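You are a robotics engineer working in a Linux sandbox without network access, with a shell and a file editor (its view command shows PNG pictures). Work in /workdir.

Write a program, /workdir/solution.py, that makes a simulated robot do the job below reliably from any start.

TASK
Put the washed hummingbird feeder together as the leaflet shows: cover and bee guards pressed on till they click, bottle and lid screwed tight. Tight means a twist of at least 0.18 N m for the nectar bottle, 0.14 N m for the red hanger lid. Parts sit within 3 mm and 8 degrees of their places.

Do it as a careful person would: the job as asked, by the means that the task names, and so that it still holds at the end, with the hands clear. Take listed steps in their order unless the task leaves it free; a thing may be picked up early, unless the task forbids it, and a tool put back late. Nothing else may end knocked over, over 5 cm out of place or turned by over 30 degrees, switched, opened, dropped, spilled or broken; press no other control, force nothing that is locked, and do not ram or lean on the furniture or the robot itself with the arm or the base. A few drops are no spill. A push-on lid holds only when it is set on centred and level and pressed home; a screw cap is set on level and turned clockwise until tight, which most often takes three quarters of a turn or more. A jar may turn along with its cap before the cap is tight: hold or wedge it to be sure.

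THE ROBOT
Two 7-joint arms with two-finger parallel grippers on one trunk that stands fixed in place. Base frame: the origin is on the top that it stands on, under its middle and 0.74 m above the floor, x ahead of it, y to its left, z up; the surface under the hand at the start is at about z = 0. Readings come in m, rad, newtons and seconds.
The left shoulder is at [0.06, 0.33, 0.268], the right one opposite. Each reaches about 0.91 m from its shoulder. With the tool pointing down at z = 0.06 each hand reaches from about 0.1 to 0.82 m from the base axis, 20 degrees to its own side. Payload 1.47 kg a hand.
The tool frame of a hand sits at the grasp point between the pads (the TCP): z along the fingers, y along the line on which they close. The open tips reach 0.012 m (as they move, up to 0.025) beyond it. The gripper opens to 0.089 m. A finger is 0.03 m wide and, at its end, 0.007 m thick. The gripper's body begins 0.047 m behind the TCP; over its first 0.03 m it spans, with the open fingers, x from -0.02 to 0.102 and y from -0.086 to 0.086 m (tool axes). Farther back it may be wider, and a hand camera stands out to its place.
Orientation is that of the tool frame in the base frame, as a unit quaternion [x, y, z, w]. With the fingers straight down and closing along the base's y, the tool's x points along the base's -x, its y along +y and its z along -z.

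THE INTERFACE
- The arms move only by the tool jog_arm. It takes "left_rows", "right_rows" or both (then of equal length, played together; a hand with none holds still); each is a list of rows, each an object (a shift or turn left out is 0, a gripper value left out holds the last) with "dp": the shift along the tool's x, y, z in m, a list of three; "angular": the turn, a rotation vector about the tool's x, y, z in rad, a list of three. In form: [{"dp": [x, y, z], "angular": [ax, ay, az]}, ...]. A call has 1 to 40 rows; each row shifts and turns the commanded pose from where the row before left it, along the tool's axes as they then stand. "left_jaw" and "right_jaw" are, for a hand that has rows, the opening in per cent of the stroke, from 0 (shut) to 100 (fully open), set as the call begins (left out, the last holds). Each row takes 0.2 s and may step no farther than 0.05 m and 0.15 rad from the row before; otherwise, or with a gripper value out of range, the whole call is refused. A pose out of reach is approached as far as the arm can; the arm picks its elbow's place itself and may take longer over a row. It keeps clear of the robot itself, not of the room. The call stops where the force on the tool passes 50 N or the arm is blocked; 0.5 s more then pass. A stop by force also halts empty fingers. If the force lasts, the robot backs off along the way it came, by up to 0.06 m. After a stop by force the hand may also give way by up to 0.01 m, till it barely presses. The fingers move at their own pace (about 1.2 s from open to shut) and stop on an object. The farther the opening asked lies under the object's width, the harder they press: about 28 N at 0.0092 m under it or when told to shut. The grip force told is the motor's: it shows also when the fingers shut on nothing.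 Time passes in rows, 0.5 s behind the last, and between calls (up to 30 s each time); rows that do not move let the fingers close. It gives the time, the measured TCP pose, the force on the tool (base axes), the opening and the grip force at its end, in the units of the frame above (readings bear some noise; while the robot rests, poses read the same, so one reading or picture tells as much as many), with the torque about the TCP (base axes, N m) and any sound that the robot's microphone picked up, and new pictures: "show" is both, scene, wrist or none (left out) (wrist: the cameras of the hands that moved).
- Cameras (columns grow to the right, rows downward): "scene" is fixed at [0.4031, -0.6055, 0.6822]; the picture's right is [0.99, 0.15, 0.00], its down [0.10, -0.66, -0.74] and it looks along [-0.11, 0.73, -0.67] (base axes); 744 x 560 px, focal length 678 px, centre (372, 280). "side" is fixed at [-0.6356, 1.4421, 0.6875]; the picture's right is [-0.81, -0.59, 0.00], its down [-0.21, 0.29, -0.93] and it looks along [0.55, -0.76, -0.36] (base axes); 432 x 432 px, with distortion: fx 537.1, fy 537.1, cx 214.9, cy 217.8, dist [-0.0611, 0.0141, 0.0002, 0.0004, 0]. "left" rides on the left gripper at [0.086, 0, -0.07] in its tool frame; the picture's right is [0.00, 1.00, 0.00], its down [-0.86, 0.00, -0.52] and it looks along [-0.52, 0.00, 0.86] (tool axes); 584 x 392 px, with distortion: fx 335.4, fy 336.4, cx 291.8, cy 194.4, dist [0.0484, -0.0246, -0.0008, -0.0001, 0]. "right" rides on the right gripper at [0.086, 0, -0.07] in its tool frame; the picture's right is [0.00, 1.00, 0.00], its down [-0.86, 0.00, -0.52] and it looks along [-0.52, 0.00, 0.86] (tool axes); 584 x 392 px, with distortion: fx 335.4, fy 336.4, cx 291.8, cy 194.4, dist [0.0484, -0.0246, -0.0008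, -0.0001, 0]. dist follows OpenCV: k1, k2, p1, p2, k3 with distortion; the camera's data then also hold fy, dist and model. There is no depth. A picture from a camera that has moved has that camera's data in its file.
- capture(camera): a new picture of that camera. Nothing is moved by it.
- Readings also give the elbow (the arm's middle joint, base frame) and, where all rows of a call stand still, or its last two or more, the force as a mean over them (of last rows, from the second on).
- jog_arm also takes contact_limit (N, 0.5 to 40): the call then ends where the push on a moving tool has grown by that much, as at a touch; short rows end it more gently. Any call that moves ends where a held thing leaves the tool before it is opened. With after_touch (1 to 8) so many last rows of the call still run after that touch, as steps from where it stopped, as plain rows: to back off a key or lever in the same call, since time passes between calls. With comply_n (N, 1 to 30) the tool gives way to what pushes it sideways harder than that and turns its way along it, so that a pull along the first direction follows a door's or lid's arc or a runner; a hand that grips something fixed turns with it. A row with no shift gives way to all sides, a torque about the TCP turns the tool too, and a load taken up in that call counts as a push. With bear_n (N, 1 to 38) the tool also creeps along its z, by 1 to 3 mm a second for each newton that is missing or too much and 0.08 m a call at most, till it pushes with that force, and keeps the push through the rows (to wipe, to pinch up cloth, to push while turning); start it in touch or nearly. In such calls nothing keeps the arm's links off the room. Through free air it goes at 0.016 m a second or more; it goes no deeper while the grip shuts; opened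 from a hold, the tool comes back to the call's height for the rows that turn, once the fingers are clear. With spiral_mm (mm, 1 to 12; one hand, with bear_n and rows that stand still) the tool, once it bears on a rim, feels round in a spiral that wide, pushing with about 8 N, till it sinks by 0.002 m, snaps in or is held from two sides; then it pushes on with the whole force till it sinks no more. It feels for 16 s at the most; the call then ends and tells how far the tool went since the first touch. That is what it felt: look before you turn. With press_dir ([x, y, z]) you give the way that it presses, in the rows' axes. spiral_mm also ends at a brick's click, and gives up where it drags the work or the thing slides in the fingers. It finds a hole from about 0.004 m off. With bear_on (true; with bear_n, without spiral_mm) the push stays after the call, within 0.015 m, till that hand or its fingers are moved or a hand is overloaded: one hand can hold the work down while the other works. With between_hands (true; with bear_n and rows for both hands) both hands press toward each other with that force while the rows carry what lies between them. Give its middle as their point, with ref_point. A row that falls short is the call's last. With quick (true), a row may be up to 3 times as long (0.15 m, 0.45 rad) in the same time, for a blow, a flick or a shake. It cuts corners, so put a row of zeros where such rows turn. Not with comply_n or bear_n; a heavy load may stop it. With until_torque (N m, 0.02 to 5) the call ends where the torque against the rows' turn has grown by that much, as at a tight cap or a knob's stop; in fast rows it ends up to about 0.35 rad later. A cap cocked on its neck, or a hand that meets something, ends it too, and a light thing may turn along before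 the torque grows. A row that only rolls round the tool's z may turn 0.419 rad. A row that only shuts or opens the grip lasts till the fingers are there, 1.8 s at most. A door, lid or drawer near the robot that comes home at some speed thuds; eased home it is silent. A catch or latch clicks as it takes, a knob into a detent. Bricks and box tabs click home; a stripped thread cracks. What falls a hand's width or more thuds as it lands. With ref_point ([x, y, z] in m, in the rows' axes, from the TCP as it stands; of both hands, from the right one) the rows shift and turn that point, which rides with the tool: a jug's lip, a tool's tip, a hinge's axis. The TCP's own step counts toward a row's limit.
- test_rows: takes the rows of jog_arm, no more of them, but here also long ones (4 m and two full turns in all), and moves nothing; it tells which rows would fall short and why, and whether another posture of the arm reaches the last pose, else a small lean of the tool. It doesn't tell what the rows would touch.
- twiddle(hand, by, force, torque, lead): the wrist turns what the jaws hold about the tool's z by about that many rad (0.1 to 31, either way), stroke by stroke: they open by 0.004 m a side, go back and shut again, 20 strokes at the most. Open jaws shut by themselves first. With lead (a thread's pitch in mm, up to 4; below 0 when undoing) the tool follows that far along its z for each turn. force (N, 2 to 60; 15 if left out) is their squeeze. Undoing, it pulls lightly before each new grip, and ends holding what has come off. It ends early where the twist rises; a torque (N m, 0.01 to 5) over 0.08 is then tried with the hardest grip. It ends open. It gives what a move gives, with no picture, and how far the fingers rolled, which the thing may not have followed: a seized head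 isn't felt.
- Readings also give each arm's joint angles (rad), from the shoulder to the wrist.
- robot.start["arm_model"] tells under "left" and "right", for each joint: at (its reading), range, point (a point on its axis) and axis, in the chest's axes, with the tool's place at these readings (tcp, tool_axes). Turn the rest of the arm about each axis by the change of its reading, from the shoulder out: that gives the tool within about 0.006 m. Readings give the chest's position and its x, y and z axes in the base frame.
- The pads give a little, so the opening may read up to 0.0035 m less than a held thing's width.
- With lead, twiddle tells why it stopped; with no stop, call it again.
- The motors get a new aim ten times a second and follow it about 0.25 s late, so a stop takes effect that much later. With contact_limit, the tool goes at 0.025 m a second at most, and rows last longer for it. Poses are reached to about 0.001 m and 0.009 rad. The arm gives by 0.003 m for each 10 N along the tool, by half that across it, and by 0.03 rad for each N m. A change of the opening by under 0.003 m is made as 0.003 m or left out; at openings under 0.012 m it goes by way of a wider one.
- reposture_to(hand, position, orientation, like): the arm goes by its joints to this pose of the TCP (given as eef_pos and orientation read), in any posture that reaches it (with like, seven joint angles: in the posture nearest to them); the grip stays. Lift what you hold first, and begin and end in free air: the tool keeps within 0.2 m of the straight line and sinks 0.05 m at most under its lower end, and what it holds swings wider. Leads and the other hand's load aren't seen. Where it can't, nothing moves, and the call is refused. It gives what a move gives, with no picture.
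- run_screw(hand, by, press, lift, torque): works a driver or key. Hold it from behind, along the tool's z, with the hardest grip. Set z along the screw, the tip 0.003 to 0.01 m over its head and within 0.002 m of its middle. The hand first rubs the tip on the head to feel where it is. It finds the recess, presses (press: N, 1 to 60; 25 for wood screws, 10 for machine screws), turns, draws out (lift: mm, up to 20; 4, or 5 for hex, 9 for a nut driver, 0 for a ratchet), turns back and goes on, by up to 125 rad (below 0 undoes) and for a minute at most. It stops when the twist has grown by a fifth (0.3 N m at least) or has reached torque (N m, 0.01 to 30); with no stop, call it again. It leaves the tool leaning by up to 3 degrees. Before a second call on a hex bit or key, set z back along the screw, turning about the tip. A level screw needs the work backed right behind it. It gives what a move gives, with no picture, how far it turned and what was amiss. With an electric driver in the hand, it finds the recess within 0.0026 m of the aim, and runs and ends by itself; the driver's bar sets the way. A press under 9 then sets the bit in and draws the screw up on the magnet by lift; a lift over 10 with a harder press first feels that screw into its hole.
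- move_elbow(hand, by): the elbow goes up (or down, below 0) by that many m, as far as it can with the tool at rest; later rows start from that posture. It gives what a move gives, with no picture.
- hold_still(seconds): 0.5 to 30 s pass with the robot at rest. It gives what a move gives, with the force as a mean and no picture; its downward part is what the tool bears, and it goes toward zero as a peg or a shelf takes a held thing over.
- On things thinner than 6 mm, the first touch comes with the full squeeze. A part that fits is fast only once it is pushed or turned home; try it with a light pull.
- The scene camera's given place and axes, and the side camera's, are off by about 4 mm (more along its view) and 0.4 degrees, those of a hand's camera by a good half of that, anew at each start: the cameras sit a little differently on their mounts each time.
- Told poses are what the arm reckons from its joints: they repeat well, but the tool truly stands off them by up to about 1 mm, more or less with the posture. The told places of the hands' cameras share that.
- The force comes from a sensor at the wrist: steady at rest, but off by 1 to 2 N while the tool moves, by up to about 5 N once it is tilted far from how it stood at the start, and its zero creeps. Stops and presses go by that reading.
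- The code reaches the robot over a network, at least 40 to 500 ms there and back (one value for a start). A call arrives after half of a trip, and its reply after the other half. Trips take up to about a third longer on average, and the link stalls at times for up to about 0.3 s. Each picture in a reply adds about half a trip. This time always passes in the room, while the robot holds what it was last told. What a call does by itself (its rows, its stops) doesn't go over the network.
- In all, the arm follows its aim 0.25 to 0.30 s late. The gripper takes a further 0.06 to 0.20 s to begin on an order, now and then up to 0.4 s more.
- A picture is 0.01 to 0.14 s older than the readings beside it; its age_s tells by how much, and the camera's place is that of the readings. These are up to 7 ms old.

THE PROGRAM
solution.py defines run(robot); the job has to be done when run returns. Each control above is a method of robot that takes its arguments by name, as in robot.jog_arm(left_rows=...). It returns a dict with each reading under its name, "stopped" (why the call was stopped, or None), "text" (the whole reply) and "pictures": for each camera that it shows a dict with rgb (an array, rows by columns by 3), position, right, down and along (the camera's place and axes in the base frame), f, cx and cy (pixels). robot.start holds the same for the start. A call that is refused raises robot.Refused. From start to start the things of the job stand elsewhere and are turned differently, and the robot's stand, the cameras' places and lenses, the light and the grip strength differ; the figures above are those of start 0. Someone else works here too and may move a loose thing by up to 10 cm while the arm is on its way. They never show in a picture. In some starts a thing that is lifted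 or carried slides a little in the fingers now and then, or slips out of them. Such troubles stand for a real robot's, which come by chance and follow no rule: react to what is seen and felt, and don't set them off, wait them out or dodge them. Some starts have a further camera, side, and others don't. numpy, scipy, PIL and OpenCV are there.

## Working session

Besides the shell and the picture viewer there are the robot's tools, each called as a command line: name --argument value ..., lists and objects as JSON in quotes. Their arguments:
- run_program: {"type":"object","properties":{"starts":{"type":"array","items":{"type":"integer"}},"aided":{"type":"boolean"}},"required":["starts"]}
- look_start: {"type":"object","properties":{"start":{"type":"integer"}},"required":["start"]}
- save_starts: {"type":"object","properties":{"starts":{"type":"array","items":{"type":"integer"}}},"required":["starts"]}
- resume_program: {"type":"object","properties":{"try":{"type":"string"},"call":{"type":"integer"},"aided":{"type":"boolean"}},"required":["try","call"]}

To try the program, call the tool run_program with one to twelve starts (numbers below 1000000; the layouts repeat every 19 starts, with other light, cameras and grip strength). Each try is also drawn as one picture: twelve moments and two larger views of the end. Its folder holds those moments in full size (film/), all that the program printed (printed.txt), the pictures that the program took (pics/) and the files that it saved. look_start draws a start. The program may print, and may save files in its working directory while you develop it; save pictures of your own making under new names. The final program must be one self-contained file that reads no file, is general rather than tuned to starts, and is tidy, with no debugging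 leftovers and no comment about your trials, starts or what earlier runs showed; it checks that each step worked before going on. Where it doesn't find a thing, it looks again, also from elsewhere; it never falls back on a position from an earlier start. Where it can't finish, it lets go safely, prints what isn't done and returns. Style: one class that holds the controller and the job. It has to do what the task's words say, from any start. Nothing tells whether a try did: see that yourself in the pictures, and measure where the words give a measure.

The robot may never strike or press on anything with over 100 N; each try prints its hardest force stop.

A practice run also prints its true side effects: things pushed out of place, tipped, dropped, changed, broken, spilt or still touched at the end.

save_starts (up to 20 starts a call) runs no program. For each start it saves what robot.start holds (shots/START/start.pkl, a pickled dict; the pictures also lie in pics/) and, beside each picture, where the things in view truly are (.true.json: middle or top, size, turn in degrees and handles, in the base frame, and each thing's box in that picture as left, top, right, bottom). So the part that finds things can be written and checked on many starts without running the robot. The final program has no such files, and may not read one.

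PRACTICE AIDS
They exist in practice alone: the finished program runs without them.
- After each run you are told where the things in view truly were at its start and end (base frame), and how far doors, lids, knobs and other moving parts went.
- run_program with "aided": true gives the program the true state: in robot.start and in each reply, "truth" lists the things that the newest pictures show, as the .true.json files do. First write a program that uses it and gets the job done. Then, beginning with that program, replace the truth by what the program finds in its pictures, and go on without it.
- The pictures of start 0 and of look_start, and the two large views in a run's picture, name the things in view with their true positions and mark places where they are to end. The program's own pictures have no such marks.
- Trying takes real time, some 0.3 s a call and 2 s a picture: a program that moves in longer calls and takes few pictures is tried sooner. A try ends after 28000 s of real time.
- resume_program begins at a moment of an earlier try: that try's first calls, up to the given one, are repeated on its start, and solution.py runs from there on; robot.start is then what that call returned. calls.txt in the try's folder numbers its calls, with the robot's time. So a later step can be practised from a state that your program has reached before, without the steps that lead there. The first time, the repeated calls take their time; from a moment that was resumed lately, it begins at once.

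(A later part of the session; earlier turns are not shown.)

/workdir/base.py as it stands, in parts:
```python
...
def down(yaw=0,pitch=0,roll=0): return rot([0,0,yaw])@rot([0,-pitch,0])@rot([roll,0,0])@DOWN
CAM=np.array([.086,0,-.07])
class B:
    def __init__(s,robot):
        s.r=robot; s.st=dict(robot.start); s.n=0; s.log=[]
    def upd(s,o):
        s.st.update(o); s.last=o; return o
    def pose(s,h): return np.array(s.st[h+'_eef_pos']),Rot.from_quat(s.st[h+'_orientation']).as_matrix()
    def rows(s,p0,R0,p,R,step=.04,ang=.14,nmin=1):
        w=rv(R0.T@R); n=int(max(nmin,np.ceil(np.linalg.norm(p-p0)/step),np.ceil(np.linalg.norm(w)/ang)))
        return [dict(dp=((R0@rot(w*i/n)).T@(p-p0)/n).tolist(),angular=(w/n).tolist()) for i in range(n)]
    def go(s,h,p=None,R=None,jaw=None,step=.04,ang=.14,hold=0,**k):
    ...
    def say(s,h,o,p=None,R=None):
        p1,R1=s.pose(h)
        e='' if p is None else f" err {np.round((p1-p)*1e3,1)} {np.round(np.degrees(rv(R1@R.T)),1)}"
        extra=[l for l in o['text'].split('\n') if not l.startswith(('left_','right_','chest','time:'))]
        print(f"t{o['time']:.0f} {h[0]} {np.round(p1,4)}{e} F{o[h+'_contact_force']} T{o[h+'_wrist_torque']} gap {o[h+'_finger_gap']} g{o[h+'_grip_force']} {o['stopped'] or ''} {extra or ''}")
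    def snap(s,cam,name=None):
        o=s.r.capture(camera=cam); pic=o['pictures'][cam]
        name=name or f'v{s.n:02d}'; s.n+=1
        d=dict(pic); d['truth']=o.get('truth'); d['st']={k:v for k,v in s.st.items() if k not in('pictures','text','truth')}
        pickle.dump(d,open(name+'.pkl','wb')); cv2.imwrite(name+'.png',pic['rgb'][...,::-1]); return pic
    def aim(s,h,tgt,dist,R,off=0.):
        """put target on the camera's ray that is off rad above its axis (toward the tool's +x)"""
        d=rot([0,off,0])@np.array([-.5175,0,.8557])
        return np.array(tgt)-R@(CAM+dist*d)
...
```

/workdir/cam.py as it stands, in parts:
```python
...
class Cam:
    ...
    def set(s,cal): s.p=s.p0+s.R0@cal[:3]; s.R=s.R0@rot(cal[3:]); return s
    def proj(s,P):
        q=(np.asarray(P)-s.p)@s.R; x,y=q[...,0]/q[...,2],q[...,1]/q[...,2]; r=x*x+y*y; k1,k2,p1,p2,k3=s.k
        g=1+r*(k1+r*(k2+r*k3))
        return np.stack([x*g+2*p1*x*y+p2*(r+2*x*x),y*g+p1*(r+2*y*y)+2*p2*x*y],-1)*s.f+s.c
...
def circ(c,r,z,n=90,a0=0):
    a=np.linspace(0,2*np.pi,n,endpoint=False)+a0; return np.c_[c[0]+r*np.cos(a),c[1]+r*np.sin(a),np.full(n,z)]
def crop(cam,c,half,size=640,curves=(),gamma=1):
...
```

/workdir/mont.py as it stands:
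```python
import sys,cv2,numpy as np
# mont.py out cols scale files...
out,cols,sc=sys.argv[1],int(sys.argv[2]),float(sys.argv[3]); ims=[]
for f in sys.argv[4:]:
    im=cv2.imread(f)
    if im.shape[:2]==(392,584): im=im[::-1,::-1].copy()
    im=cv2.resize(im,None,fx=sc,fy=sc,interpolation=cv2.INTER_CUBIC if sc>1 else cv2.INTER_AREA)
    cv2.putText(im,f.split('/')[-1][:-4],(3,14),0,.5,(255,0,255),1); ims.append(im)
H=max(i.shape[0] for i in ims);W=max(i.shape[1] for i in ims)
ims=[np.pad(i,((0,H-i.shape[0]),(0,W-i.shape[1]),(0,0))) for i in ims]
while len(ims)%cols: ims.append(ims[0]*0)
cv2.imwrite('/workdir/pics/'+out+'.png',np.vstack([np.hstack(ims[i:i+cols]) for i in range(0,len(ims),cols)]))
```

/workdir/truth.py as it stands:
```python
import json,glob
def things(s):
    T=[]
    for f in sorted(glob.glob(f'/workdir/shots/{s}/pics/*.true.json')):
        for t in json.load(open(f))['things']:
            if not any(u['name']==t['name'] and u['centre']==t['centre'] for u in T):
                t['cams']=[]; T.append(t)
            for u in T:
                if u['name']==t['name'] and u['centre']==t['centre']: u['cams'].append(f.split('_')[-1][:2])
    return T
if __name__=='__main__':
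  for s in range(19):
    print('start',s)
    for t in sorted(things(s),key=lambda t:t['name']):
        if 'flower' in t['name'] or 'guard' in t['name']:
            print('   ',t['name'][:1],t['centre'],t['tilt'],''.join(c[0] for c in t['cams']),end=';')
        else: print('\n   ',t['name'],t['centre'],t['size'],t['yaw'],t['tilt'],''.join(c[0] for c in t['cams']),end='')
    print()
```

View /workdir/pics/a.png

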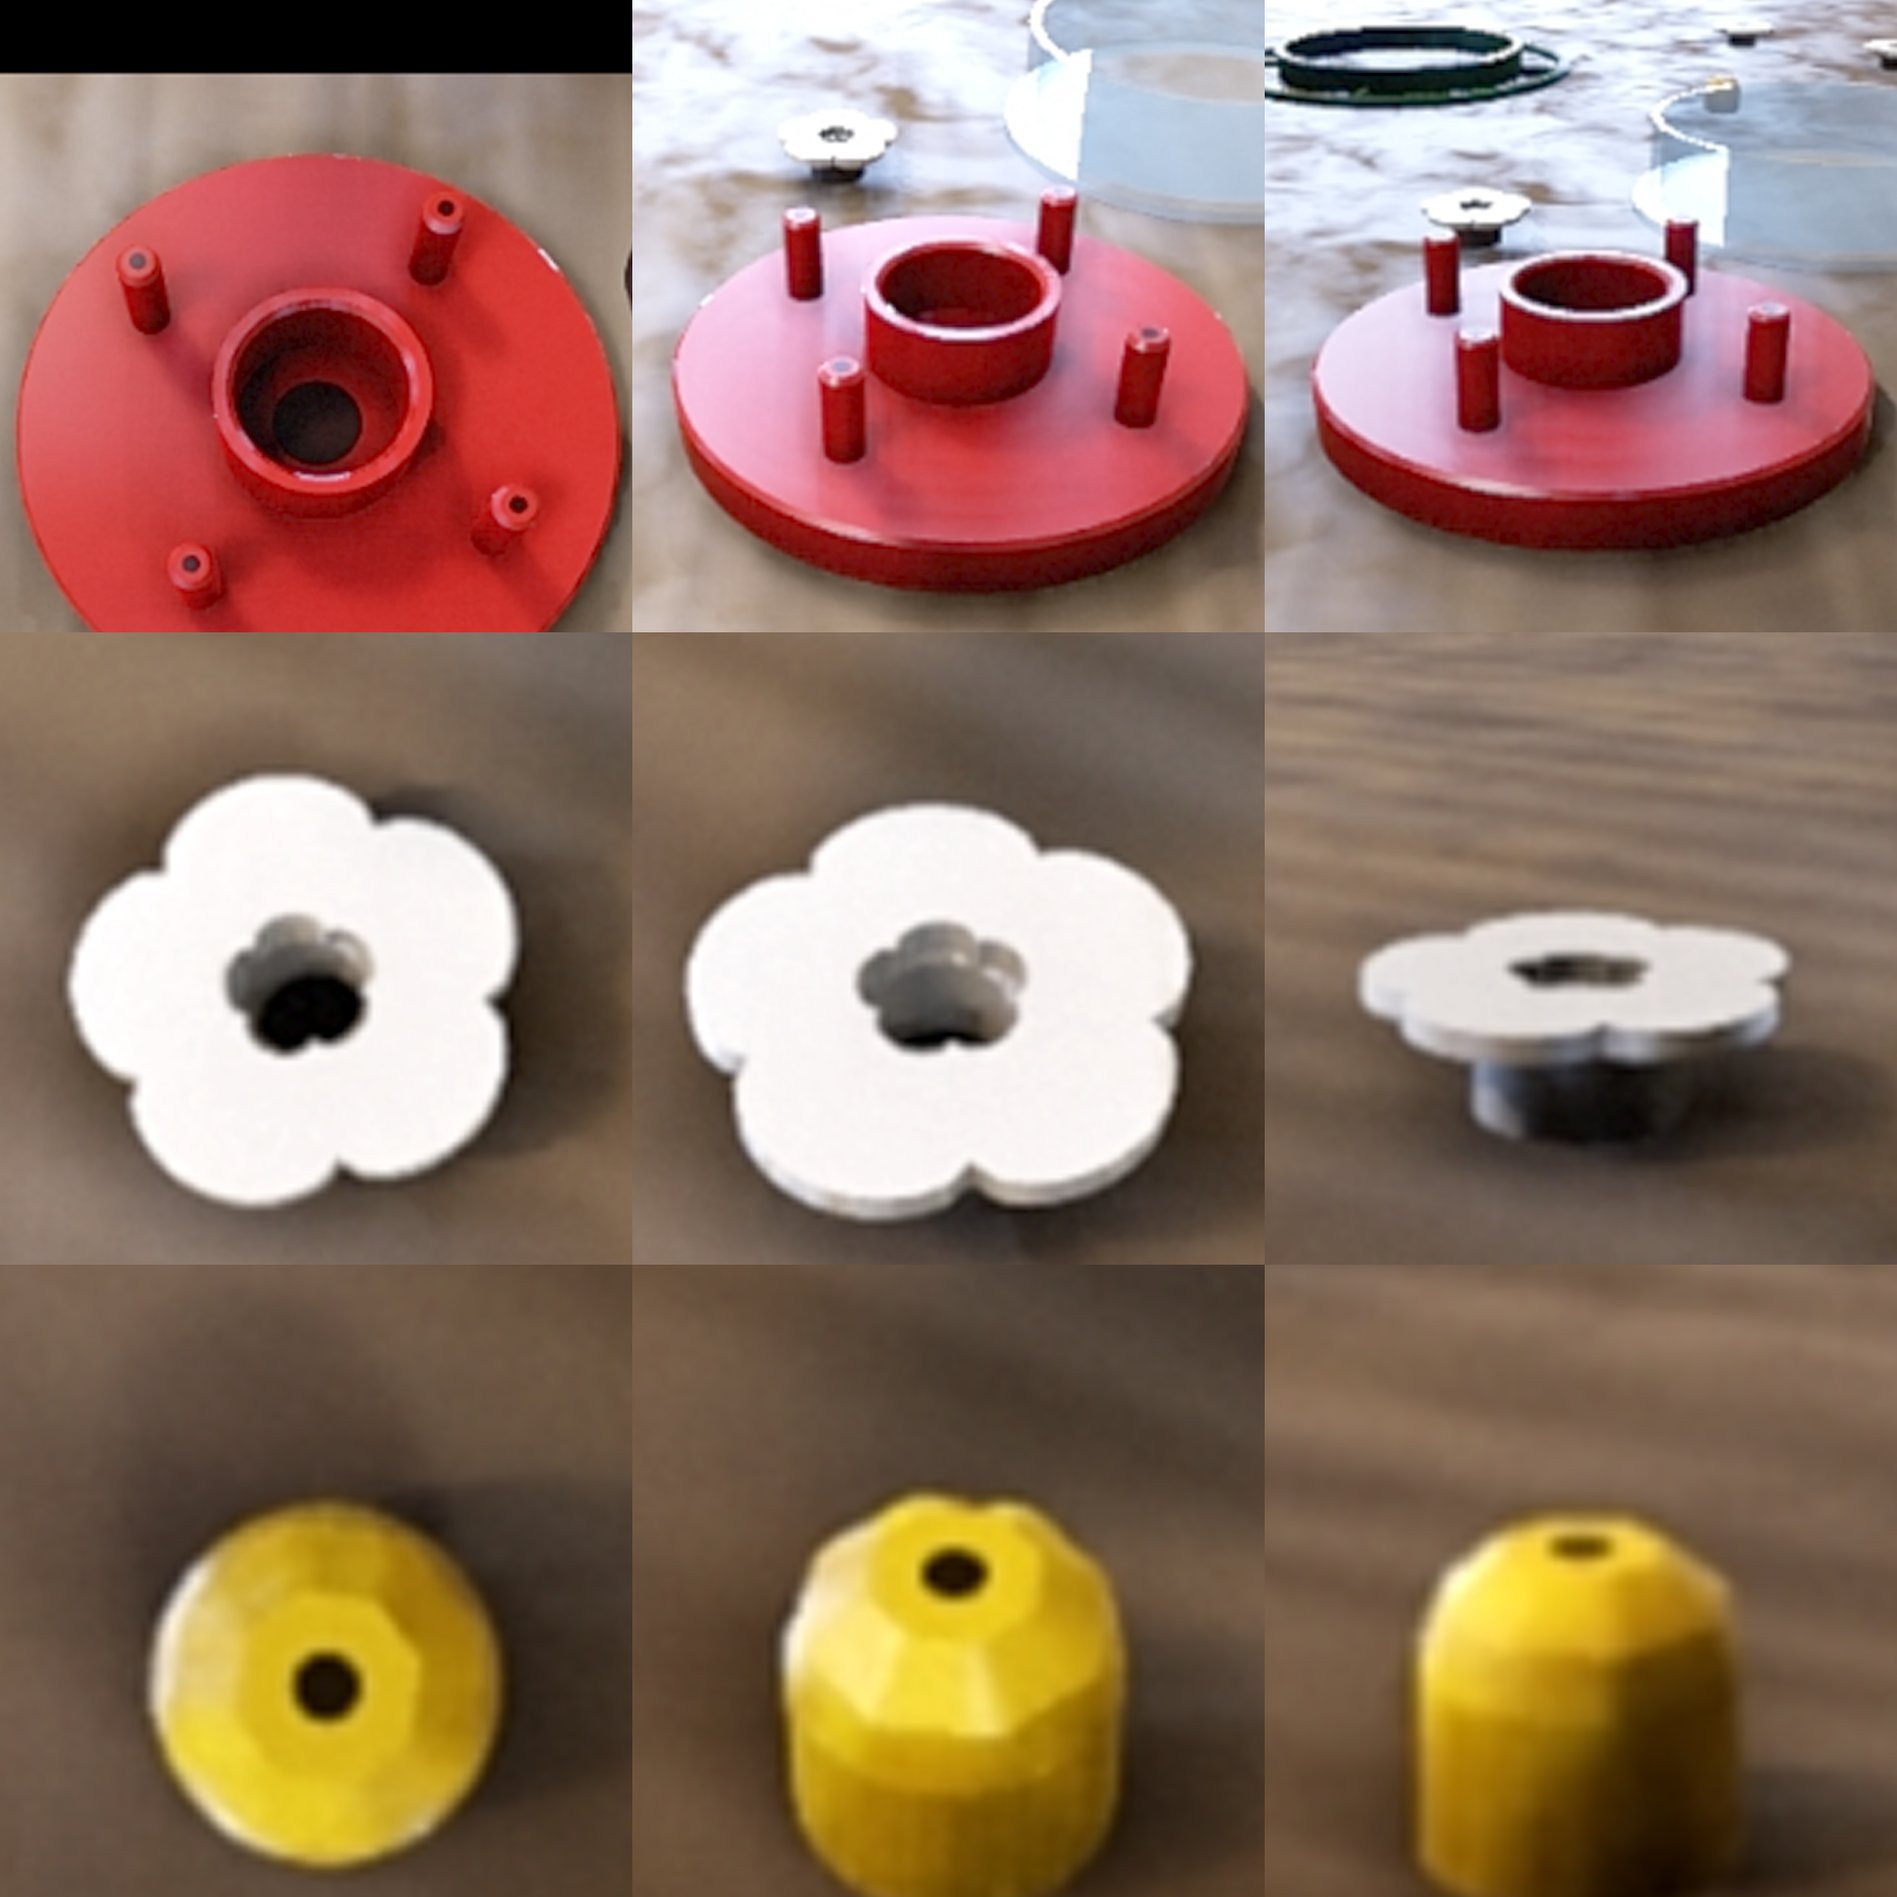

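```bash
cd /workdir; cat > kin.py <<'E'
import numpy as np
def skew(a): return np.array([[0,-a[2],a[1]],[a[2],0,-a[0]],[-a[1],a[0],0]])
class Arm:
    def __init__(s,start,h):
        m=start['arm_model'][h]; C=np.array(start['chest axes']).T; o=np.array(start['chest position'])
        s.at=np.array(m['at']); s.lim=np.array(m['range']); s.pt=np.array(m['point'])@C.T+o
        s.ax=np.array(m['axis'])@C.T; s.ax/=np.linalg.norm(s.ax,axis=1)[:,None]
        s.tcp=C@m['tcp']+o; U,_,V=np.linalg.svd(C@np.array(m['tool_axes']).T); s.R=U@V
        s.K=[skew(a) for a in s.ax]; s.sg=np.sign(s.ax[0,2])
    def fk(s,q):
        R=np.eye(3); t=np.zeros(3); P=[];A=[]
        for i in range(7):
            P.append(R@s.pt[i]+t); A.append(R@s.ax[i]); d=q[i]-s.at[i]; K=s.K[i]
            Ri=np.eye(3)+np.sin(d)*K+(1-np.cos(d))*K@K
            t=t+R@(s.pt[i]-Ri@s.pt[i]); R=R@Ri
        return R@s.tcp+t,R@s.R,np.array(P),np.array(A)
    def ik(s,p,R,j3=0.,q=None):
        if q is None:
            w=p-.2*R[:,2]-s.pt[0]; az=np.arctan2(w[1],w[0]); q=np.array([az*s.sg,0,j3,1.5,0,1.5,0.])
            Rq=s.fk(q)[1]; x=Rq.T@R[:,0]; a=np.arctan2(x[1],x[0]); q[6]=a*np.sign(s.fk(q)[3][6]@Rq[:,2])
        q=np.array(q,float); q[2]=j3; I=[0,1,3,4,5,6]
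        for it in range(60):
            pq,Rq,P,A=s.fk(q); e=np.r_[p-pq,.3*Rot.from_matrix(R@Rq.T).as_rotvec()]
            if np.linalg.norm(e)<2e-4: q[6]=(q[6]+np.pi)%(2*np.pi)-np.pi; return q
            J=np.r_[np.cross(A,pq-P).T,.3*A.T][:,I]; d=np.linalg.solve(J.T@J+1e-4*np.eye(6),J.T@e)
            q[I]+=d/max(1,np.abs(d).max()/.5)
        return None
E
python3 - <<'E'
import re
s=open('base.py').read()
s=s.replace("class B:","LOG=open('log.txt','w') if os.path.basename(os.getcwd())!='workdir' else None\ndef print(*a):\n    LOG.write(' '.join(map(str,a))+'\\n'); LOG.flush()\nclass B:")
s=s.replace("""if not l.startswith(('left_','right_','chest','time:'))]""","""if not l.startswith(('left_','right_','chest','time:')) and 'joints allow' not in l]""")
s=s.replace("""{extra or ''}")""","""{extra or ''} q{np.round(o[h+'_joint angles'],2)}")""")
s=s.replace("    def snap(","""    def rep(s,h,p,R,j3=0):
        q=Arm(s.r.start,h).ik(np.array(p,float),R,j3); print('ik',np.round(q,2)); t=time.time()
        o=s.upd(s.r.reposture_to(hand=h,position=list(map(float,p)),orientation=Rot.from_matrix(R).as_quat().tolist(),like=q.tolist())); print('real',round(time.time()-t,1)); s.say(h,o,np.array(p),R)
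    def snap(""")
open('base.py','w').write(s)
E
cat > e3.py <<'E'
def run(robot):
    b=B(robot); b.truth=robot.start['truth']; D=np.radians; T0=time.time()
    b.rep('right',[.3,-.4,.3],down(D(170)))
    b.rep('left',[.3,.4,.3],down(D(190)))
    for h,base,home in (('left',D(180-50),[.3,.4,.3]),('right',D(180+50),[.3,-.4,.3])):
        c=[t for t in b.upd(robot.capture(camera='scene'))['truth'] if 'cover' in t['name']][0]['centre']; c[2]=.03
        b.go(h,[c[0],c[1],.15],down(base))
        for yaw,pit,d,off in((0,0,.16,.2),(60,-15,.16,.2),(120,0,.16,.2),(60,15,.2,0),(0,-20,.24,.2),(-60,0,.16,.2),(-120,-10,.17,.2),(-60,10,.16,.1),(0,0,.28,.3)):
            R=down(base+D(yaw),D(pit)); b.go(h,b.aim(h,c,d,R,off),R); b.snap(h,f'cal_{h}_{b.n:02d}')
        # touch
        spot=[.2,.3-.25,0] if h=='left' else [.33,-.15,0]
        for g in(.0889,.06,.04,.02,0):
            b.go(h,[spot[0],spot[1],.1 if g>.08 else .035],down(base),jaw=g,hold=3)
            if g>.08: b.go(h,[spot[0],spot[1],.03])
            b.snap(h,f'fing_{h}_{int(g*1000)}')
            b.go(h,[spot[0],spot[1],0.005],step=.002,contact_limit=3)
            b.say(h,b.upd(robot.hold_still(seconds=.5)))
        b.go(h,[spot[0],spot[1],.2],jaw=.0889); b.go(h,home,down(np.pi))
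    print('real total',time.time()-T0)
E
cat base.py kin.py e3.py > solution.py; python3 -c "
from truth import things
for t in things(8): print(t['name'],t['centre'])"
```

```text
nectar basin [0.36, 0.25, 0.015]
green perch ring [0.199, 0.485, 0.006]
white feeder flower [0.416, 0.361, 0.006]
white feeder flower [0.449, 0.552, 0.006]
white feeder flower [0.252, 0.289, 0.006]
white feeder flower [0.402, 0.473, 0.006]
black seal ring [0.297, -0.094, 0.003]
red basin cover [0.316, 0.09, 0.016]
yellow bee guard [0.473, 0.303, 0.007]
yellow bee guard [0.522, 0.034, 0.007]
yellow bee guard [0.131, 0.091, 0.007]
yellow bee guard [0.496, 0.249, 0.007]
nectar bottle [0.404, -0.112, 0.028]
red hanger lid [0.144, -0.022, 0.018]
leaflet [0.692, 0.203, 0.133]
```

```bash
cd /workdir; sed -i "s/spot=\[.2,.3-.25,0\] if h=='left' else \[.33,-.15,0\]/spot=[.46,.13,0] if h=='left' else [.3,-.23,0]/" e3.py; cat base.py kin.py e3.py > solution.py
```

```text
(no output)
```

run_program --starts '[8]' --aided true

```text
start 8: the program ran to its end; ended at 132 s after 88 calls; force stops 0; side effects: none; picture: runs/004_start8/film.png
truly, at the start (base frame, m): nectar basin middle [0.36, 0.25, 0.015], turned -90.0 degrees; green perch ring middle [0.199, 0.485, 0.006], turned -100.0 degrees; white feeder flower middle [0.416, 0.361, 0.006], turned 168.0 degrees; white feeder flower middle [0.449, 0.552, 0.006], turned 27.0 degrees; white feeder flower middle [0.252, 0.289, 0.006], turned -174.0 degrees; white feeder flower middle [0.402, 0.473, 0.006], turned -70.0 degrees; black seal ring middle [0.297, -0.094, 0.003], turned 36.0 degrees; red basin cover middle [0.316, 0.09, 0.016], turned -119.0 degrees; yellow bee guard middle [0.473, 0.303, 0.007],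 turned -84.0 degrees; yellow bee guard middle [0.522, 0.034, 0.007], turned 37.0 degrees; yellow bee guard middle [0.131, 0.091, 0.007], turned 93.0 degrees; yellow bee guard middle [0.496, 0.249, 0.007], turned 145.0 degrees; nectar bottle middle [0.404, -0.112, 0.028], turned 168.0 degrees; red hanger lid middle [0.144, -0.022, 0.018], turned -30.0 degrees; leaflet middle [0.692, 0.203, 0.133], turned -92.0 degrees
truly, at the end (base frame, m): nectar basin middle [0.36, 0.25, 0.015], turned -90.0 degrees; green perch ring middle [0.199, 0.485, 0.006], turned -100.0 degrees; white feeder flower middle [0.416, 0.361, 0.006], turned 168.0 degrees; white feeder flower middle [0.449, 0.552, 0.006], turned 27.0 degrees; white feeder flower middle [0.252, 0.289, 0.006], turned -174.0 degrees; white feeder flower middle [0.402, 0.473, 0.006], turned -70.0 degrees; black seal ring middle [0.297, -0.094, 0.003], turned 36.0 degrees; red basin cover middle [0.316, 0.09, 0.016], turned -119.0 degrees; yellow bee guard middle [0.473, 0.303, 0.007], turned -84.0 degrees; yellow bee guard middle [0.522, 0.034, 0.007], turned 37.0 degrees; yellow bee guard middle [0.131, 0.091, 0.007], turned 93.0 degrees; yellow bee guard middle [0.496, 0.249, 0.007], turned 145.0 degrees; nectar bottle middle [0.404, -0.112, 0.028], turned 168.0 degrees; red hanger lid middle [0.144, -0.022, 0.018], turned -30.0 degrees
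```

```bash
cd /workdir; cut -c1-330 runs/004_start8/log.txt
```

```text
ik [-0.28 -0.81  0.    2.49  0.    1.46 -0.11]
real 1.0
t4 r [ 0.3003 -0.4     0.2997] err [ 0.3  0.  -0.3] [0. 0. 0.] F[-0.1, 0.1, 0.0] T[-0.01, -0.02, 0.0] gap 0.0888 g0.1   q[-0.28 -0.8  -0.    2.49 -0.    1.46 -0.1 ]
ik [-0.28 -0.81  0.    2.49 -0.    1.46 -0.11]
real 1.2
t8 l [0.3004 0.3999 0.2997] err [ 0.4 -0.1 -0.3] [ 0.2  0.1 -0. ] F[0.2, 0.0, 0.0] T[0.0, 0.03, 0.01] gap 0.0888 g0.1   q[-0.27 -0.8  -0.    2.49 -0.01  1.46 -0.1 ]
t12 l [0.3165 0.0901 0.1512] err [0.5 0.1 1.2] [-0.2 -0.2 -0.1] F[0.1, 0.1, 0.0] T[0.0, 0.02, 0.01] gap 0.0888 g0.1   q[ 0.26 -0.33  0.49  2.58  0.2   0.87 -0.28]
t14 l [0.2959 0.1137 0.1116] err [ 0.5 -0.9  1. ] [ 0.   0.  -0.1] F[0.1, 0.0, 0.1] T[0.01, 0.01, 0.0] gap 0.0888 g0.0   q[ 0.28 -0.35  0.48  2.73  0.24  0.74 -0.31]
t16 l [0.2641 0.081  0.0992] err [-0.9 -0.  -0.4] [0.1 0.1 0.4] F[0.3, 0.0, -0.1] T[0.01, 0.04, 0.02] gap 0.0888 g0.1   q[ 0.11 -0.55  1.02  2.82  0.4   0.58  0.92]
t19 l [0.3048 0.0593 0.1111] err [-0.2 -0.6  0.5] [-0.1 -0.3 -0.4] F[0.2, -0.1, -0.2] T[0.01, 0.03, -0.01] gap 0.0888 g0.1   q[-0.33 -0.4   1.18  2.56  0.52  0.8   1.66]
t22 l [0.3593 0.0984 0.1224] err [ 0.9  0.9 -0.8] [-0.2  0.1 -0.1] F[0.1, 0.2, 0.2] T[-0.02, -0.02, 0.01] gap 0.0888 g0.2   q[-0.35 -0.01  0.91  2.35  0.22  1.    0.6 ]
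t25 l [0.2782 0.1337 0.1749] err [-0.4 -0.8  0.1] [ 0.1 -0.   0.2] F[0.1, 0.0, 0.3] T[0.01, 0.03, 0.0] gap 0.0888 g0.1   q[ 0.27 -0.96  0.49  2.97  0.67  0.82 -0.64]
t27 l [0.3266 0.1198 0.1103] err [-0.4 -0.3 -0.3] [-0.2  0.  -0.1] F[0.1, -0.1, 0.1] T[0.02, 0.0, 0.0] gap 0.0888 g0.1   q[ 0.2  -0.27  0.48  2.67  0.19  0.73 -1.4 ]
t30 l [0.3593 0.0978 0.1135] err [ 0.1  0.2 -0.2] [-0.1  0.2  0.1] F[0.1, 0.1, 0.2] T[-0.02, 0.0, 0.01] gap 0.0888 g0.1   q[ 0.27 -0.04  0.33  2.42  0.17  0.89 -2.49]
t33 l [0.3176 0.0937 0.1072] err [ 0.2 -0.1  0.8] [ 0.1 -0.3 -0.2] F[0.3, -0.2, 0.0] T[0.03, 0.04, 0.01] gap 0.0888 g0.1   q[ 0.26 -0.17  0.57  2.58 -0.1   0.79 -1.04]
t35 l [0.3051 0.1042 0.2313] err [ 0.9  0.1 -0.4] [-0.1  0.3  0.5] F[0.1, 0.1, -0.1] T[-0.01, 0.01, 0.0] gap 0.0888 g0.0   q[ 0.15 -0.55  0.52  2.47  0.28  1.18 -0.38]
t38 l [0.4598 0.1294 0.1006] err [-0.2 -0.6  0.6] [ 0.2  0.1 -0.2] F[0.1, 0.0, 0.1] T[-0.01, 0.01, 0.01] gap 0.0888 g0.1   q[-0.03  0.13  0.5   2.3  -0.1   0.73 -0.33]
t39 l [0.4592 0.1296 0.0291] err [-0.8 -0.4 -0.9] [0.  0.1 0. ] F[0.1, 0.0, 0.0] T[0.01, 0.01, -0.01] gap 0.0888 g0.1   q[ 0.02  0.32  0.43  2.33 -0.26  0.55 -0.22]
t43 l [0.4605 0.1299 0.0124] err [ 0.5 -0.1  7.4] [-0.  -0.1 -0. ] F[0.2, 0.4, 0.6] T[-0.02, 0.04, -0.01] gap 0.0888 g0.1 stopped in row 11 (left hand): the force on the tool changed by as much as was asked; the commanded pose now lies on the row's line, as far along as the tool got ["stopped in row 11 (left hand): the force on 
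t44 l [0.4605 0.1299 0.0124] F[0.3, 0.2, 0.6] T[-0.02, 0.04, 0.0] gap 0.0888 g0.2   q[ 0.04  0.37  0.4   2.32 -0.3   0.5  -0.19]
t45 l [0.4599 0.1302 0.0348] err [-0.1  0.2 -0.2] [ 0.2  0.1 -0.2] F[0.2, 0.1, 0.0] T[-0.01, 0.02, 0.01] gap 0.0601 g0.0   q[ 0.01  0.3   0.44  2.33 -0.25  0.56 -0.23]
t48 l [0.4604 0.1306 0.0212] err [ 0.4  0.6 16.2] [-0.1  0.   0. ] F[-0.1, 0.4, 1.0] T[-0.01, 0.03, -0.02] gap 0.0601 g0.2 stopped in row 9 (left hand): the force on the tool changed by as much as was asked; the commanded pose now lies on the row's line, as far along as the tool got ["stopped in row 9 (left hand): the force on t
t49 l [0.4604 0.1305 0.0212] F[0.0, 0.2, 0.7] T[0.0, 0.02, 0.0] gap 0.0601 g0.5   q[ 0.02  0.34  0.42  2.33 -0.28  0.52 -0.21]
t51 l [0.4594 0.1296 0.0346] err [-0.6 -0.4 -0.4] [-0.1 -0.3 -0.1] F[0.2, 0.1, -0.1] T[-0.01, 0.02, 0.0] gap 0.0399 g0.1   q[ 0.01  0.3   0.44  2.33 -0.24  0.54 -0.23]
t54 l [0.4597 0.13   0.0242] err [-0.3  0.  19.2] [0. 0. 0.] F[-0.2, 0.4, 0.7] T[-0.02, 0.02, -0.01] gap 0.0399 g0.4 stopped in row 7 (left hand): the force on the tool changed by as much as was asked; the commanded pose now lies on the row's line, as far along as the tool got ["stopped in row 7 (left hand): the force on the too
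t55 l [0.4597 0.13   0.0242] F[0.0, 0.3, 0.5] T[-0.01, 0.02, 0.0] gap 0.0399 g0.0   q[ 0.02  0.33  0.42  2.33 -0.27  0.52 -0.22]
t56 l [0.4595 0.1299 0.0349] err [-0.5 -0.1 -0.1] [ 0.2  0.2 -0.2] F[0.1, 0.0, 0.0] T[0.01, 0.01, 0.0] gap 0.0201 g0.1   q[ 0.01  0.3   0.44  2.33 -0.24  0.56 -0.23]
t59 l [0.4605 0.1298 0.0254] err [ 0.5 -0.2 20.4] [0. 0. 0.] F[-0.2, 0.2, 0.8] T[0.02, -0.01, 0.01] gap 0.0201 g0.1 stopped in row 7 (left hand): the force on the tool changed by as much as was asked; the commanded pose now lies on the row's line, as far along as the tool got ["stopped in row 7 (left hand): the force on the tool
t60 l [0.4605 0.1297 0.0254] F[0.1, 0.1, 0.4] T[0.0, 0.0, 0.01] gap 0.0201 g0.1   q[ 0.02  0.33  0.42  2.32 -0.27  0.54 -0.22]
t61 l [0.4593 0.1303 0.0344] err [-0.7  0.3 -0.6] [-0.2 -0.3  0.4] F[0.1, 0.1, -0.2] T[0.0, 0.01, 0.0] gap 0.0 g22.4   q[ 0.01  0.3   0.44  2.33 -0.24  0.54 -0.23]
t64 l [0.4598 0.1308 0.0244] err [-0.2  0.8 19.4] [0. 0. 0.] F[-0.1, 0.0, 0.8] T[0.02, 0.01, 0.0] gap 0.0 g22.8 stopped in row 7 (left hand): the force on the tool changed by as much as was asked; the commanded pose now lies on the row's line, as far along as the tool got ["stopped in row 7 (left hand): the force on the tool cha
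t65 l [0.4588 0.1303 0.0243] F[0.0, 0.0, 0.5] T[0.02, 0.0, 0.0] gap 0.0 g22.7   q[ 0.02  0.32  0.42  2.34 -0.26  0.52 -0.21]
t67 l [0.4609 0.1293 0.1999] err [ 0.9 -0.7 -0.1] [-0.2  0.2 -0.3] F[0.0, 0.0, -0.2] T[0.0, 0.0, -0.01] gap 0.0888 g0.2   q[-0.04 -0.05  0.5   2.17  0.03  1.   -0.43]
t69 l [0.2991 0.4003 0.3017] err [-0.9  0.3  1.7] [ 0.2 -0.1  0.1] F[0.1, 0.2, 0.4] T[-0.02, 0.0, 0.01] gap 0.0888 g0.0   q[-0.37 -0.81  0.06  2.49  0.04  1.46 -0.33]
t74 r [0.3161 0.089  0.1499] err [ 0.1 -1.  -0.1] [ 0.1 -0.2 -0.3] F[-0.1, 0.1, -0.1] T[-0.02, -0.01, -0.01] gap 0.0888 g0.0   q[ 0.24  0.23  0.82  2.08 -0.22  0.91  0.31]
t76 r [0.2953 0.0665 0.1109] err [-0.1  1.1  0.3] [-0.2  0.1  0.2] F[-0.1, -0.2, 0.1] T[0.02, 0.0, -0.01] gap 0.0888 g0.0   q[ 0.23  0.2   0.82  2.23 -0.21  0.79  0.32]
t78 r [0.3335 0.0414 0.0997] err [-0.2  0.1  0.1] [-0.1 -0.   0.1] F[-0.2, -0.3, -0.6] T[0.07, -0.01, -0.02] gap 0.0888 g0.1   q[-0.27  0.24  1.13  2.38  0.02  0.54 -1.1 ]
t81 r [0.3481 0.0844 0.1102] err [ 0.5 -0.  -0.4] [0.1 0.3 0. ] F[-0.2, 0.0, 0.0] T[0.0, -0.03, -0.01] gap 0.0888 g0.0   q[ 0.02  0.48  1.02  2.04 -0.51  0.9  -1.65]
t84 r [0.3012 0.13   0.1234] err [-0.1 -0.5  0.2] [-0.   0.2  0.1] F[0.0, 0.2, 0.9] T[-0.01, 0.0, -0.01] gap 0.0888 g0.0   q[ 0.56  0.53  0.72  1.75 -0.53  1.25 -0.44]
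t87 r [0.2782 0.0459 0.1745] err [-0.4  0.4 -0.3] [ 0.1 -0.3 -0.4] F[-0.3, -0.2, -0.3] T[0.05, -0.04, -0.01] gap 0.0888 g0.2   q[ 0.37 -0.32  0.72  2.58  0.28  0.47  0.  ]
t90 r [0.2844 0.0951 0.1105] err [-0.  -0.5 -0.1] [0.  0.1 0.1] F[-0.3, 0.2, 0.4] T[-0.02, -0.04, -0.01] gap 0.0888 g0.0   q[ 0.18  0.33  0.95  2.15 -0.36  0.83  1.52]
t92 r [0.301  0.1311 0.1133] err [ 0.  -0.1 -0.4] [-0.3 -0.2  0.2] F[0.2, -0.1, 0.5] T[0.01, 0.03, -0.02] gap 0.0888 g0.1   q[ 0.59  0.47  0.62  1.84 -0.44  1.1   2.64]
t95 r [0.3119 0.0906 0.1067] err [-0.1 -0.1  0.3] [ 0.  -0.1 -0. ] F[0.4, -0.4, -0.4] T[0.03, 0.06, -0.02] gap 0.0888 g0.0   q[ 0.06  0.46  0.98  2.05 -0.28  0.91  1.36]
t98 r [0.3037 0.0762 0.2312] err [-0.5  0.3 -0.5] [-0.1  0.2 -0.1] F[-0.4, -0.3, -0.1] T[0.04, -0.03, -0.01] gap 0.0888 g0.1   q[-0.42  0.19  1.52  2.01 -0.2   1.13  0.32]
t101 r [ 0.3002 -0.2301  0.0996] err [ 0.2 -0.1 -0.4] [ 0.1 -0.2  0.1] F[0.0, -0.1, 0.0] T[0.01, -0.01, -0.01] gap 0.0888 g0.1   q[-1.76  0.99  2.05  2.86 -0.96  1.13  0.24]
t102 r [ 0.2997 -0.2303  0.0303] err [-0.3 -0.3  0.3] [-0.1  0.2 -0. ] F[-0.2, -0.1, -0.1] T[0.0, -0.01, -0.01] gap 0.0888 g0.2   q[-1.61  0.78  1.72  2.89 -1.18  0.84  0.32]
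t106 r [ 0.3003 -0.2296  0.0123] err [0.3 0.4 7.3] [ 0.  -0.1  0. ] F[0.4, 0.0, 0.8] T[0.02, 0.02, -0.03] gap 0.0888 g0.0 stopped in row 12 (right hand): the force on the tool changed by as much as was asked; the commanded pose now lies on the row's line, as far along as the tool got ["stopped in row 12 (right hand): the force o
t107 r [ 0.3    -0.2296  0.0123] F[0.3, -0.2, 0.8] T[0.02, 0.03, -0.02] gap 0.0888 g0.1   q[-1.52  0.72  1.6   2.88 -1.26  0.77  0.37]
t108 r [ 0.3006 -0.2301  0.0349] err [ 0.6 -0.1 -0.1] [-0.2  0.2  0.1] F[0.1, -0.2, 0.0] T[0.02, 0.02, -0.02] gap 0.0601 g0.1   q[-1.62  0.78  1.75  2.88 -1.15  0.86  0.31]
t111 r [ 0.3003 -0.2299  0.0213] err [ 0.3  0.1 16.3] [0. 0. 0.] F[-0.5, -0.1, 1.0] T[0.01, -0.03, -0.01] gap 0.0601 g0.0 stopped in row 9 (right hand): the force on the tool changed by as much as was asked; the commanded pose now lies on the row's line, as far along as the tool got ["stopped in row 9 (right hand): the force on 
t112 r [ 0.3002 -0.2299  0.0213] F[-0.1, 0.1, 0.6] T[0.01, -0.02, 0.0] gap 0.0601 g0.1   q[-1.56  0.74  1.66  2.88 -1.21  0.8   0.34]
t114 r [ 0.2999 -0.2308  0.0348] err [-0.1 -0.8 -0.2] [ 0.2 -0.1  0.1] F[0.0, -0.1, 0.0] T[0.01, 0.0, -0.01] gap 0.0399 g0.0   q[-1.63  0.78  1.76  2.89 -1.16  0.85  0.31]
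t117 r [ 0.2998 -0.2302  0.0241] err [-0.2 -0.2 19.1] [-0.1 -0.  -0. ] F[0.2, -0.2, 0.7] T[0.04, 0.02, -0.01] gap 0.0399 g0.0 stopped in row 7 (right hand): the force on the tool changed by as much as was asked; the commanded pose now lies on the row's line, as far along as the tool got ["stopped in row 7 (right hand): the force
t118 r [ 0.2997 -0.2302  0.0242] F[0.2, -0.2, 0.6] T[0.02, 0.02, -0.01] gap 0.0399 g0.0   q[-1.58  0.75  1.69  2.89 -1.2   0.81  0.34]
t119 r [ 0.3001 -0.2305  0.0352] err [ 0.1 -0.5  0.2] [ 0.2 -0.1  0.1] F[-0.2, 0.0, 0.0] T[0.0, -0.02, -0.01] gap 0.0201 g0.1   q[-1.63  0.78  1.76  2.89 -1.16  0.85  0.31]
t122 r [ 0.3002 -0.2299  0.0253] err [ 0.2  0.1 20.3] [-0.1 -0.  -0. ] F[0.0, 0.0, 0.8] T[-0.01, 0.0, 0.0] gap 0.0201 g0.0 stopped in row 7 (right hand): the force on the tool changed by as much as was asked; the commanded pose now lies on the row's line, as far along as the tool got ["stopped in row 7 (right hand): the force on
t123 r [ 0.3    -0.2299  0.0254] F[0.1, 0.0, 0.6] T[-0.02, 0.0, 0.0] gap 0.0201 g0.1   q[-1.59  0.75  1.7   2.89 -1.2   0.81  0.33]
t125 r [ 0.3003 -0.2303  0.0348] err [ 0.3 -0.3 -0.2] [-0.2  0.1 -0.1] F[-0.1, -0.1, 0.1] T[0.01, -0.01, -0.01] gap 0.0 g22.6   q[-1.62  0.77  1.75  2.89 -1.15  0.85  0.31]
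t127 r [ 0.3004 -0.23    0.0247] err [ 0.4  0.  19.7] [-0.   0.1  0.2] F[-0.4, 0.1, 0.6] T[0.01, -0.03, 0.0] gap 0.0 g22.7 stopped in row 7 (right hand): the force on the tool changed by as much as was asked; the commanded pose now lies on the row's line, as far along as the tool got ["stopped in row 7 (right hand): the force on
t128 r [ 0.3004 -0.23    0.0247] F[-0.1, 0.0, 0.2] T[0.01, -0.02, -0.01] gap 0.0 g22.7   q[-1.58  0.74  1.69  2.88 -1.19  0.81  0.33]
t130 r [ 0.2993 -0.2309  0.1996] err [-0.7 -0.9 -0.4] [ 0.3 -0.1 -0.1] F[0.1, -0.1, -0.1] T[0.01, 0.03, -0.01] gap 0.0888 g0.0   q[-1.76  1.1   2.35  2.69 -0.69  1.43  0.19]
t132 r [ 0.3006 -0.3992  0.3012] err [0.6 0.8 1.2] [ 0.   0.1 -0.1] F[-0.1, -0.1, -0.2] T[0.01, -0.02, -0.01] gap 0.0888 g0.1   q[-2.22  1.18  2.49  2.43 -0.61  1.77  0.5 ]
real total 52.104477405548096
```

```bash
cd /workdir; cat > calib1.py <<'E'
from cam import *
import glob
def dot(cam,P,rad=12):
    u=cam.proj(P); x,y=int(round(u[0])),int(round(u[1]))
    if not(rad+8<x<584-rad-8 and rad+8<y<392-rad-8): return None
    r=cam.rgb[...,0].astype(np.float32)
    s=cam.f[0]/np.linalg.norm(P-cam.p)
    cl=cv2.morphologyEx(r,cv2.MORPH_CLOSE,cv2.getStructuringElement(cv2.MORPH_ELLIPSE,(int(.004*s)|1,)*2))
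    h=cv2.GaussianBlur(cl-r,(0,0),.0007*s)
    w=h[y-rad:y+rad+1,x-rad:x+rad+1]; j,i=np.unravel_index(w.argmax(),w.shape); j+=y-rad;i+=x-rad
    if w.max()<35: return None
    k=int(.0022*s)+1; ww=np.maximum((cl-r)[j-k:j+k+1,i-k:i+k+1]-.4*w.max(),0); Y,X=np.mgrid[j-k:j+k+1,i-k:i+k+1]
    return np.array([(ww*X).sum(),(ww*Y).sum()])/ww.sum()
def posts(c,a,r=.043,z=.031): return circ(c,r,z,4,a)
res={}
for h in('left','right'):
    cams=[Cam(f) for f in sorted(glob.glob(f'runs/004_start8/cal_{h}*.pkl'))]
    x=np.r_[np.zeros(6),.316,.09,np.radians(-119+45),.042,.031]
    for it,rad in enumerate((12,6,4)):
        obs=[(c,k,dot(c.set(x[:6]),P,rad)) for c in cams for k,P in enumerate(posts(x[6:8],*x[8:]))]; obs=[o for o in obs if o[2] is not None]
        f=lambda x:np.concatenate([c.set(x[:6]).proj(posts(x[6:8],*x[8:])[k])-u for c,k,u in obs])
        r=least_squares(f,x,loss='soft_l1',f_scale=.4,x_scale=.001); x=r.x
    sd=np.sqrt(np.diag(np.linalg.inv(r.jac.T@r.jac)))*.5
    print(h,len(obs),'t',np.round(x[:3]*1e3,2),'r',np.round(np.degrees(x[3:6]),2),'c',np.round(x[6:8]*1e3,2),np.degrees(x[8]).round(2),(x[9:]*1e3).round(2),'med',np.median(abs(r.fun)).round(2),'sd',(sd*1e3).round(2))
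    for c in cams: print(np.round(np.mean([c.set(x[:6]).proj(posts(x[6:8],*x[8:])[k])-u for cc,k,u in obs if cc is c],0),1),end='')
    print(); res[h]=x
pickle.dump(res,open('cal8.pkl','wb'))
E
python3 calib1.py; d=runs/004_start8; python3 mont.py a 3 1 $d/fing_left_{88,40,0}.png $d/fing_right_{88,40,0}.png
```

```text
left 35 t [-0.3   2.54 -6.7 ] r [-0.38  0.19  0.24] c [316.37  90.26] -73.71 [41.09 31.04] med 0.15 sd [0.33 0.39 1.08 1.51 2.33 4.3  0.06 0.06 4.78 0.21 0.38]
[ 0.1 -0.1][0. 0.][-0.2 -0.3][-1.   1.2][ 0.2 -0.2][0.4 0.3][-0.2  0.2][-0.1 -0.2][-0.1  0.1]
right 36 t [ 0.36 -2.56  3.05] r [-0.03  0.43 -0.  ] c [315.84  91.19] -73.55 [40.93 30.96] med 0.1 sd [0.27 0.34 0.9  1.37 1.8  3.17 0.05 0.05 3.57 0.18 0.35]
[ 0.2 -0.1][-0.  -0.1][ 0. -0.][-0.1 -0.1][0.1 0.2][-0.1  0.2][-0.3 -0.1][0.2 0.1][ 0. -0.]
```

View /workdir/pics/a.png

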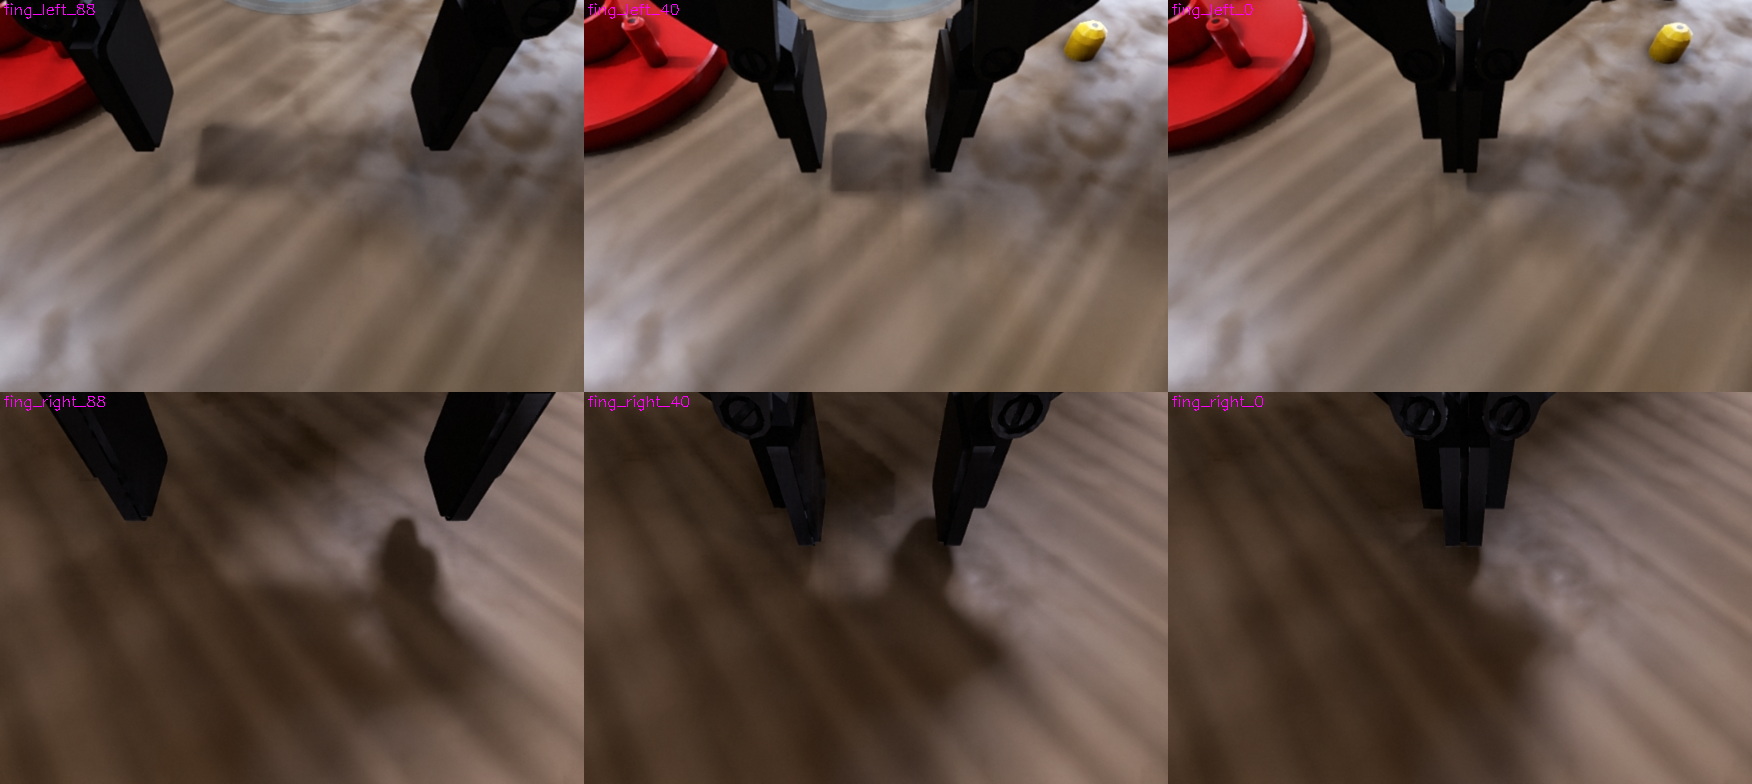

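```bash
cd /workdir
cat > fing.py <<'E'
from cam import *
import glob
def tip(g): return .0123+np.sqrt(.055**2-(.035465-(.0889-g)/2)**2)-.04204
def toolcam(c,h):
    st=c.d.get('st',c.d); R=Rot.from_quat(st[h+'_orientation']).as_matrix(); return np.array(st[h+'_eef_pos']),R,st[h+'_finger_gap']
if __name__=='__main__':
  cal=pickle.load(open('cal8.pkl','rb')); rows=[]
  for h in('left','right'):
    row=[]
    for g0,sg in((88,1),(88,-1),(40,1)):
        c=Cam(f'runs/004_start8/fing_{h}_{g0}.pkl',cal[h][:6]); p,R,g=toolcam(c,h); t=tip(g)
        print(h,((c.p0-p)@R*1e3).round(1),(R.T@c.R0).round(3)[:,2],c.f,c.c)
        L=lambda a,b:(np.linspace(a,b,14)*[1,sg,1]+[0,sg*g/2,t])@R.T+p
        cv=[L([.015,0,0],[.015,.007,0]),L([.015,.007,0],[.015,.007,-.02]),L([.015,0,0],[-.015,0,0]),L([-.015,0,0],[-.015,0,-.03])]
        row.append(crop(c,R@[0,sg*g/2,t-.005]+p,70,560,cv,.5))
    rows.append(np.hstack(row))
  cv2.imwrite('pics/a.png',np.vstack(rows))
E
python3 fing.py
```

```text
left [ 85.8  -0.  -70.4] [-0.516 -0.003  0.856] [335.4 336.4] [291.8 194.4]
left [ 85.8  -0.  -70.4] [-0.516 -0.003  0.856] [335.4 336.4] [291.8 194.4]
left [ 85.6  -0.3 -70.1] [-0.517 -0.001  0.856] [335.4 336.4] [291.8 194.4]
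right [ 86.3  -0.2 -70.8] [-0.514 -0.     0.858] [335.4 336.4] [291.8 194.4]
right [ 86.3  -0.2 -70.8] [-0.514 -0.     0.858] [335.4 336.4] [291.8 194.4]
right [ 86.1  -0.7 -70.4] [-0.516 -0.     0.857] [335.4 336.4] [291.8 194.4]
```

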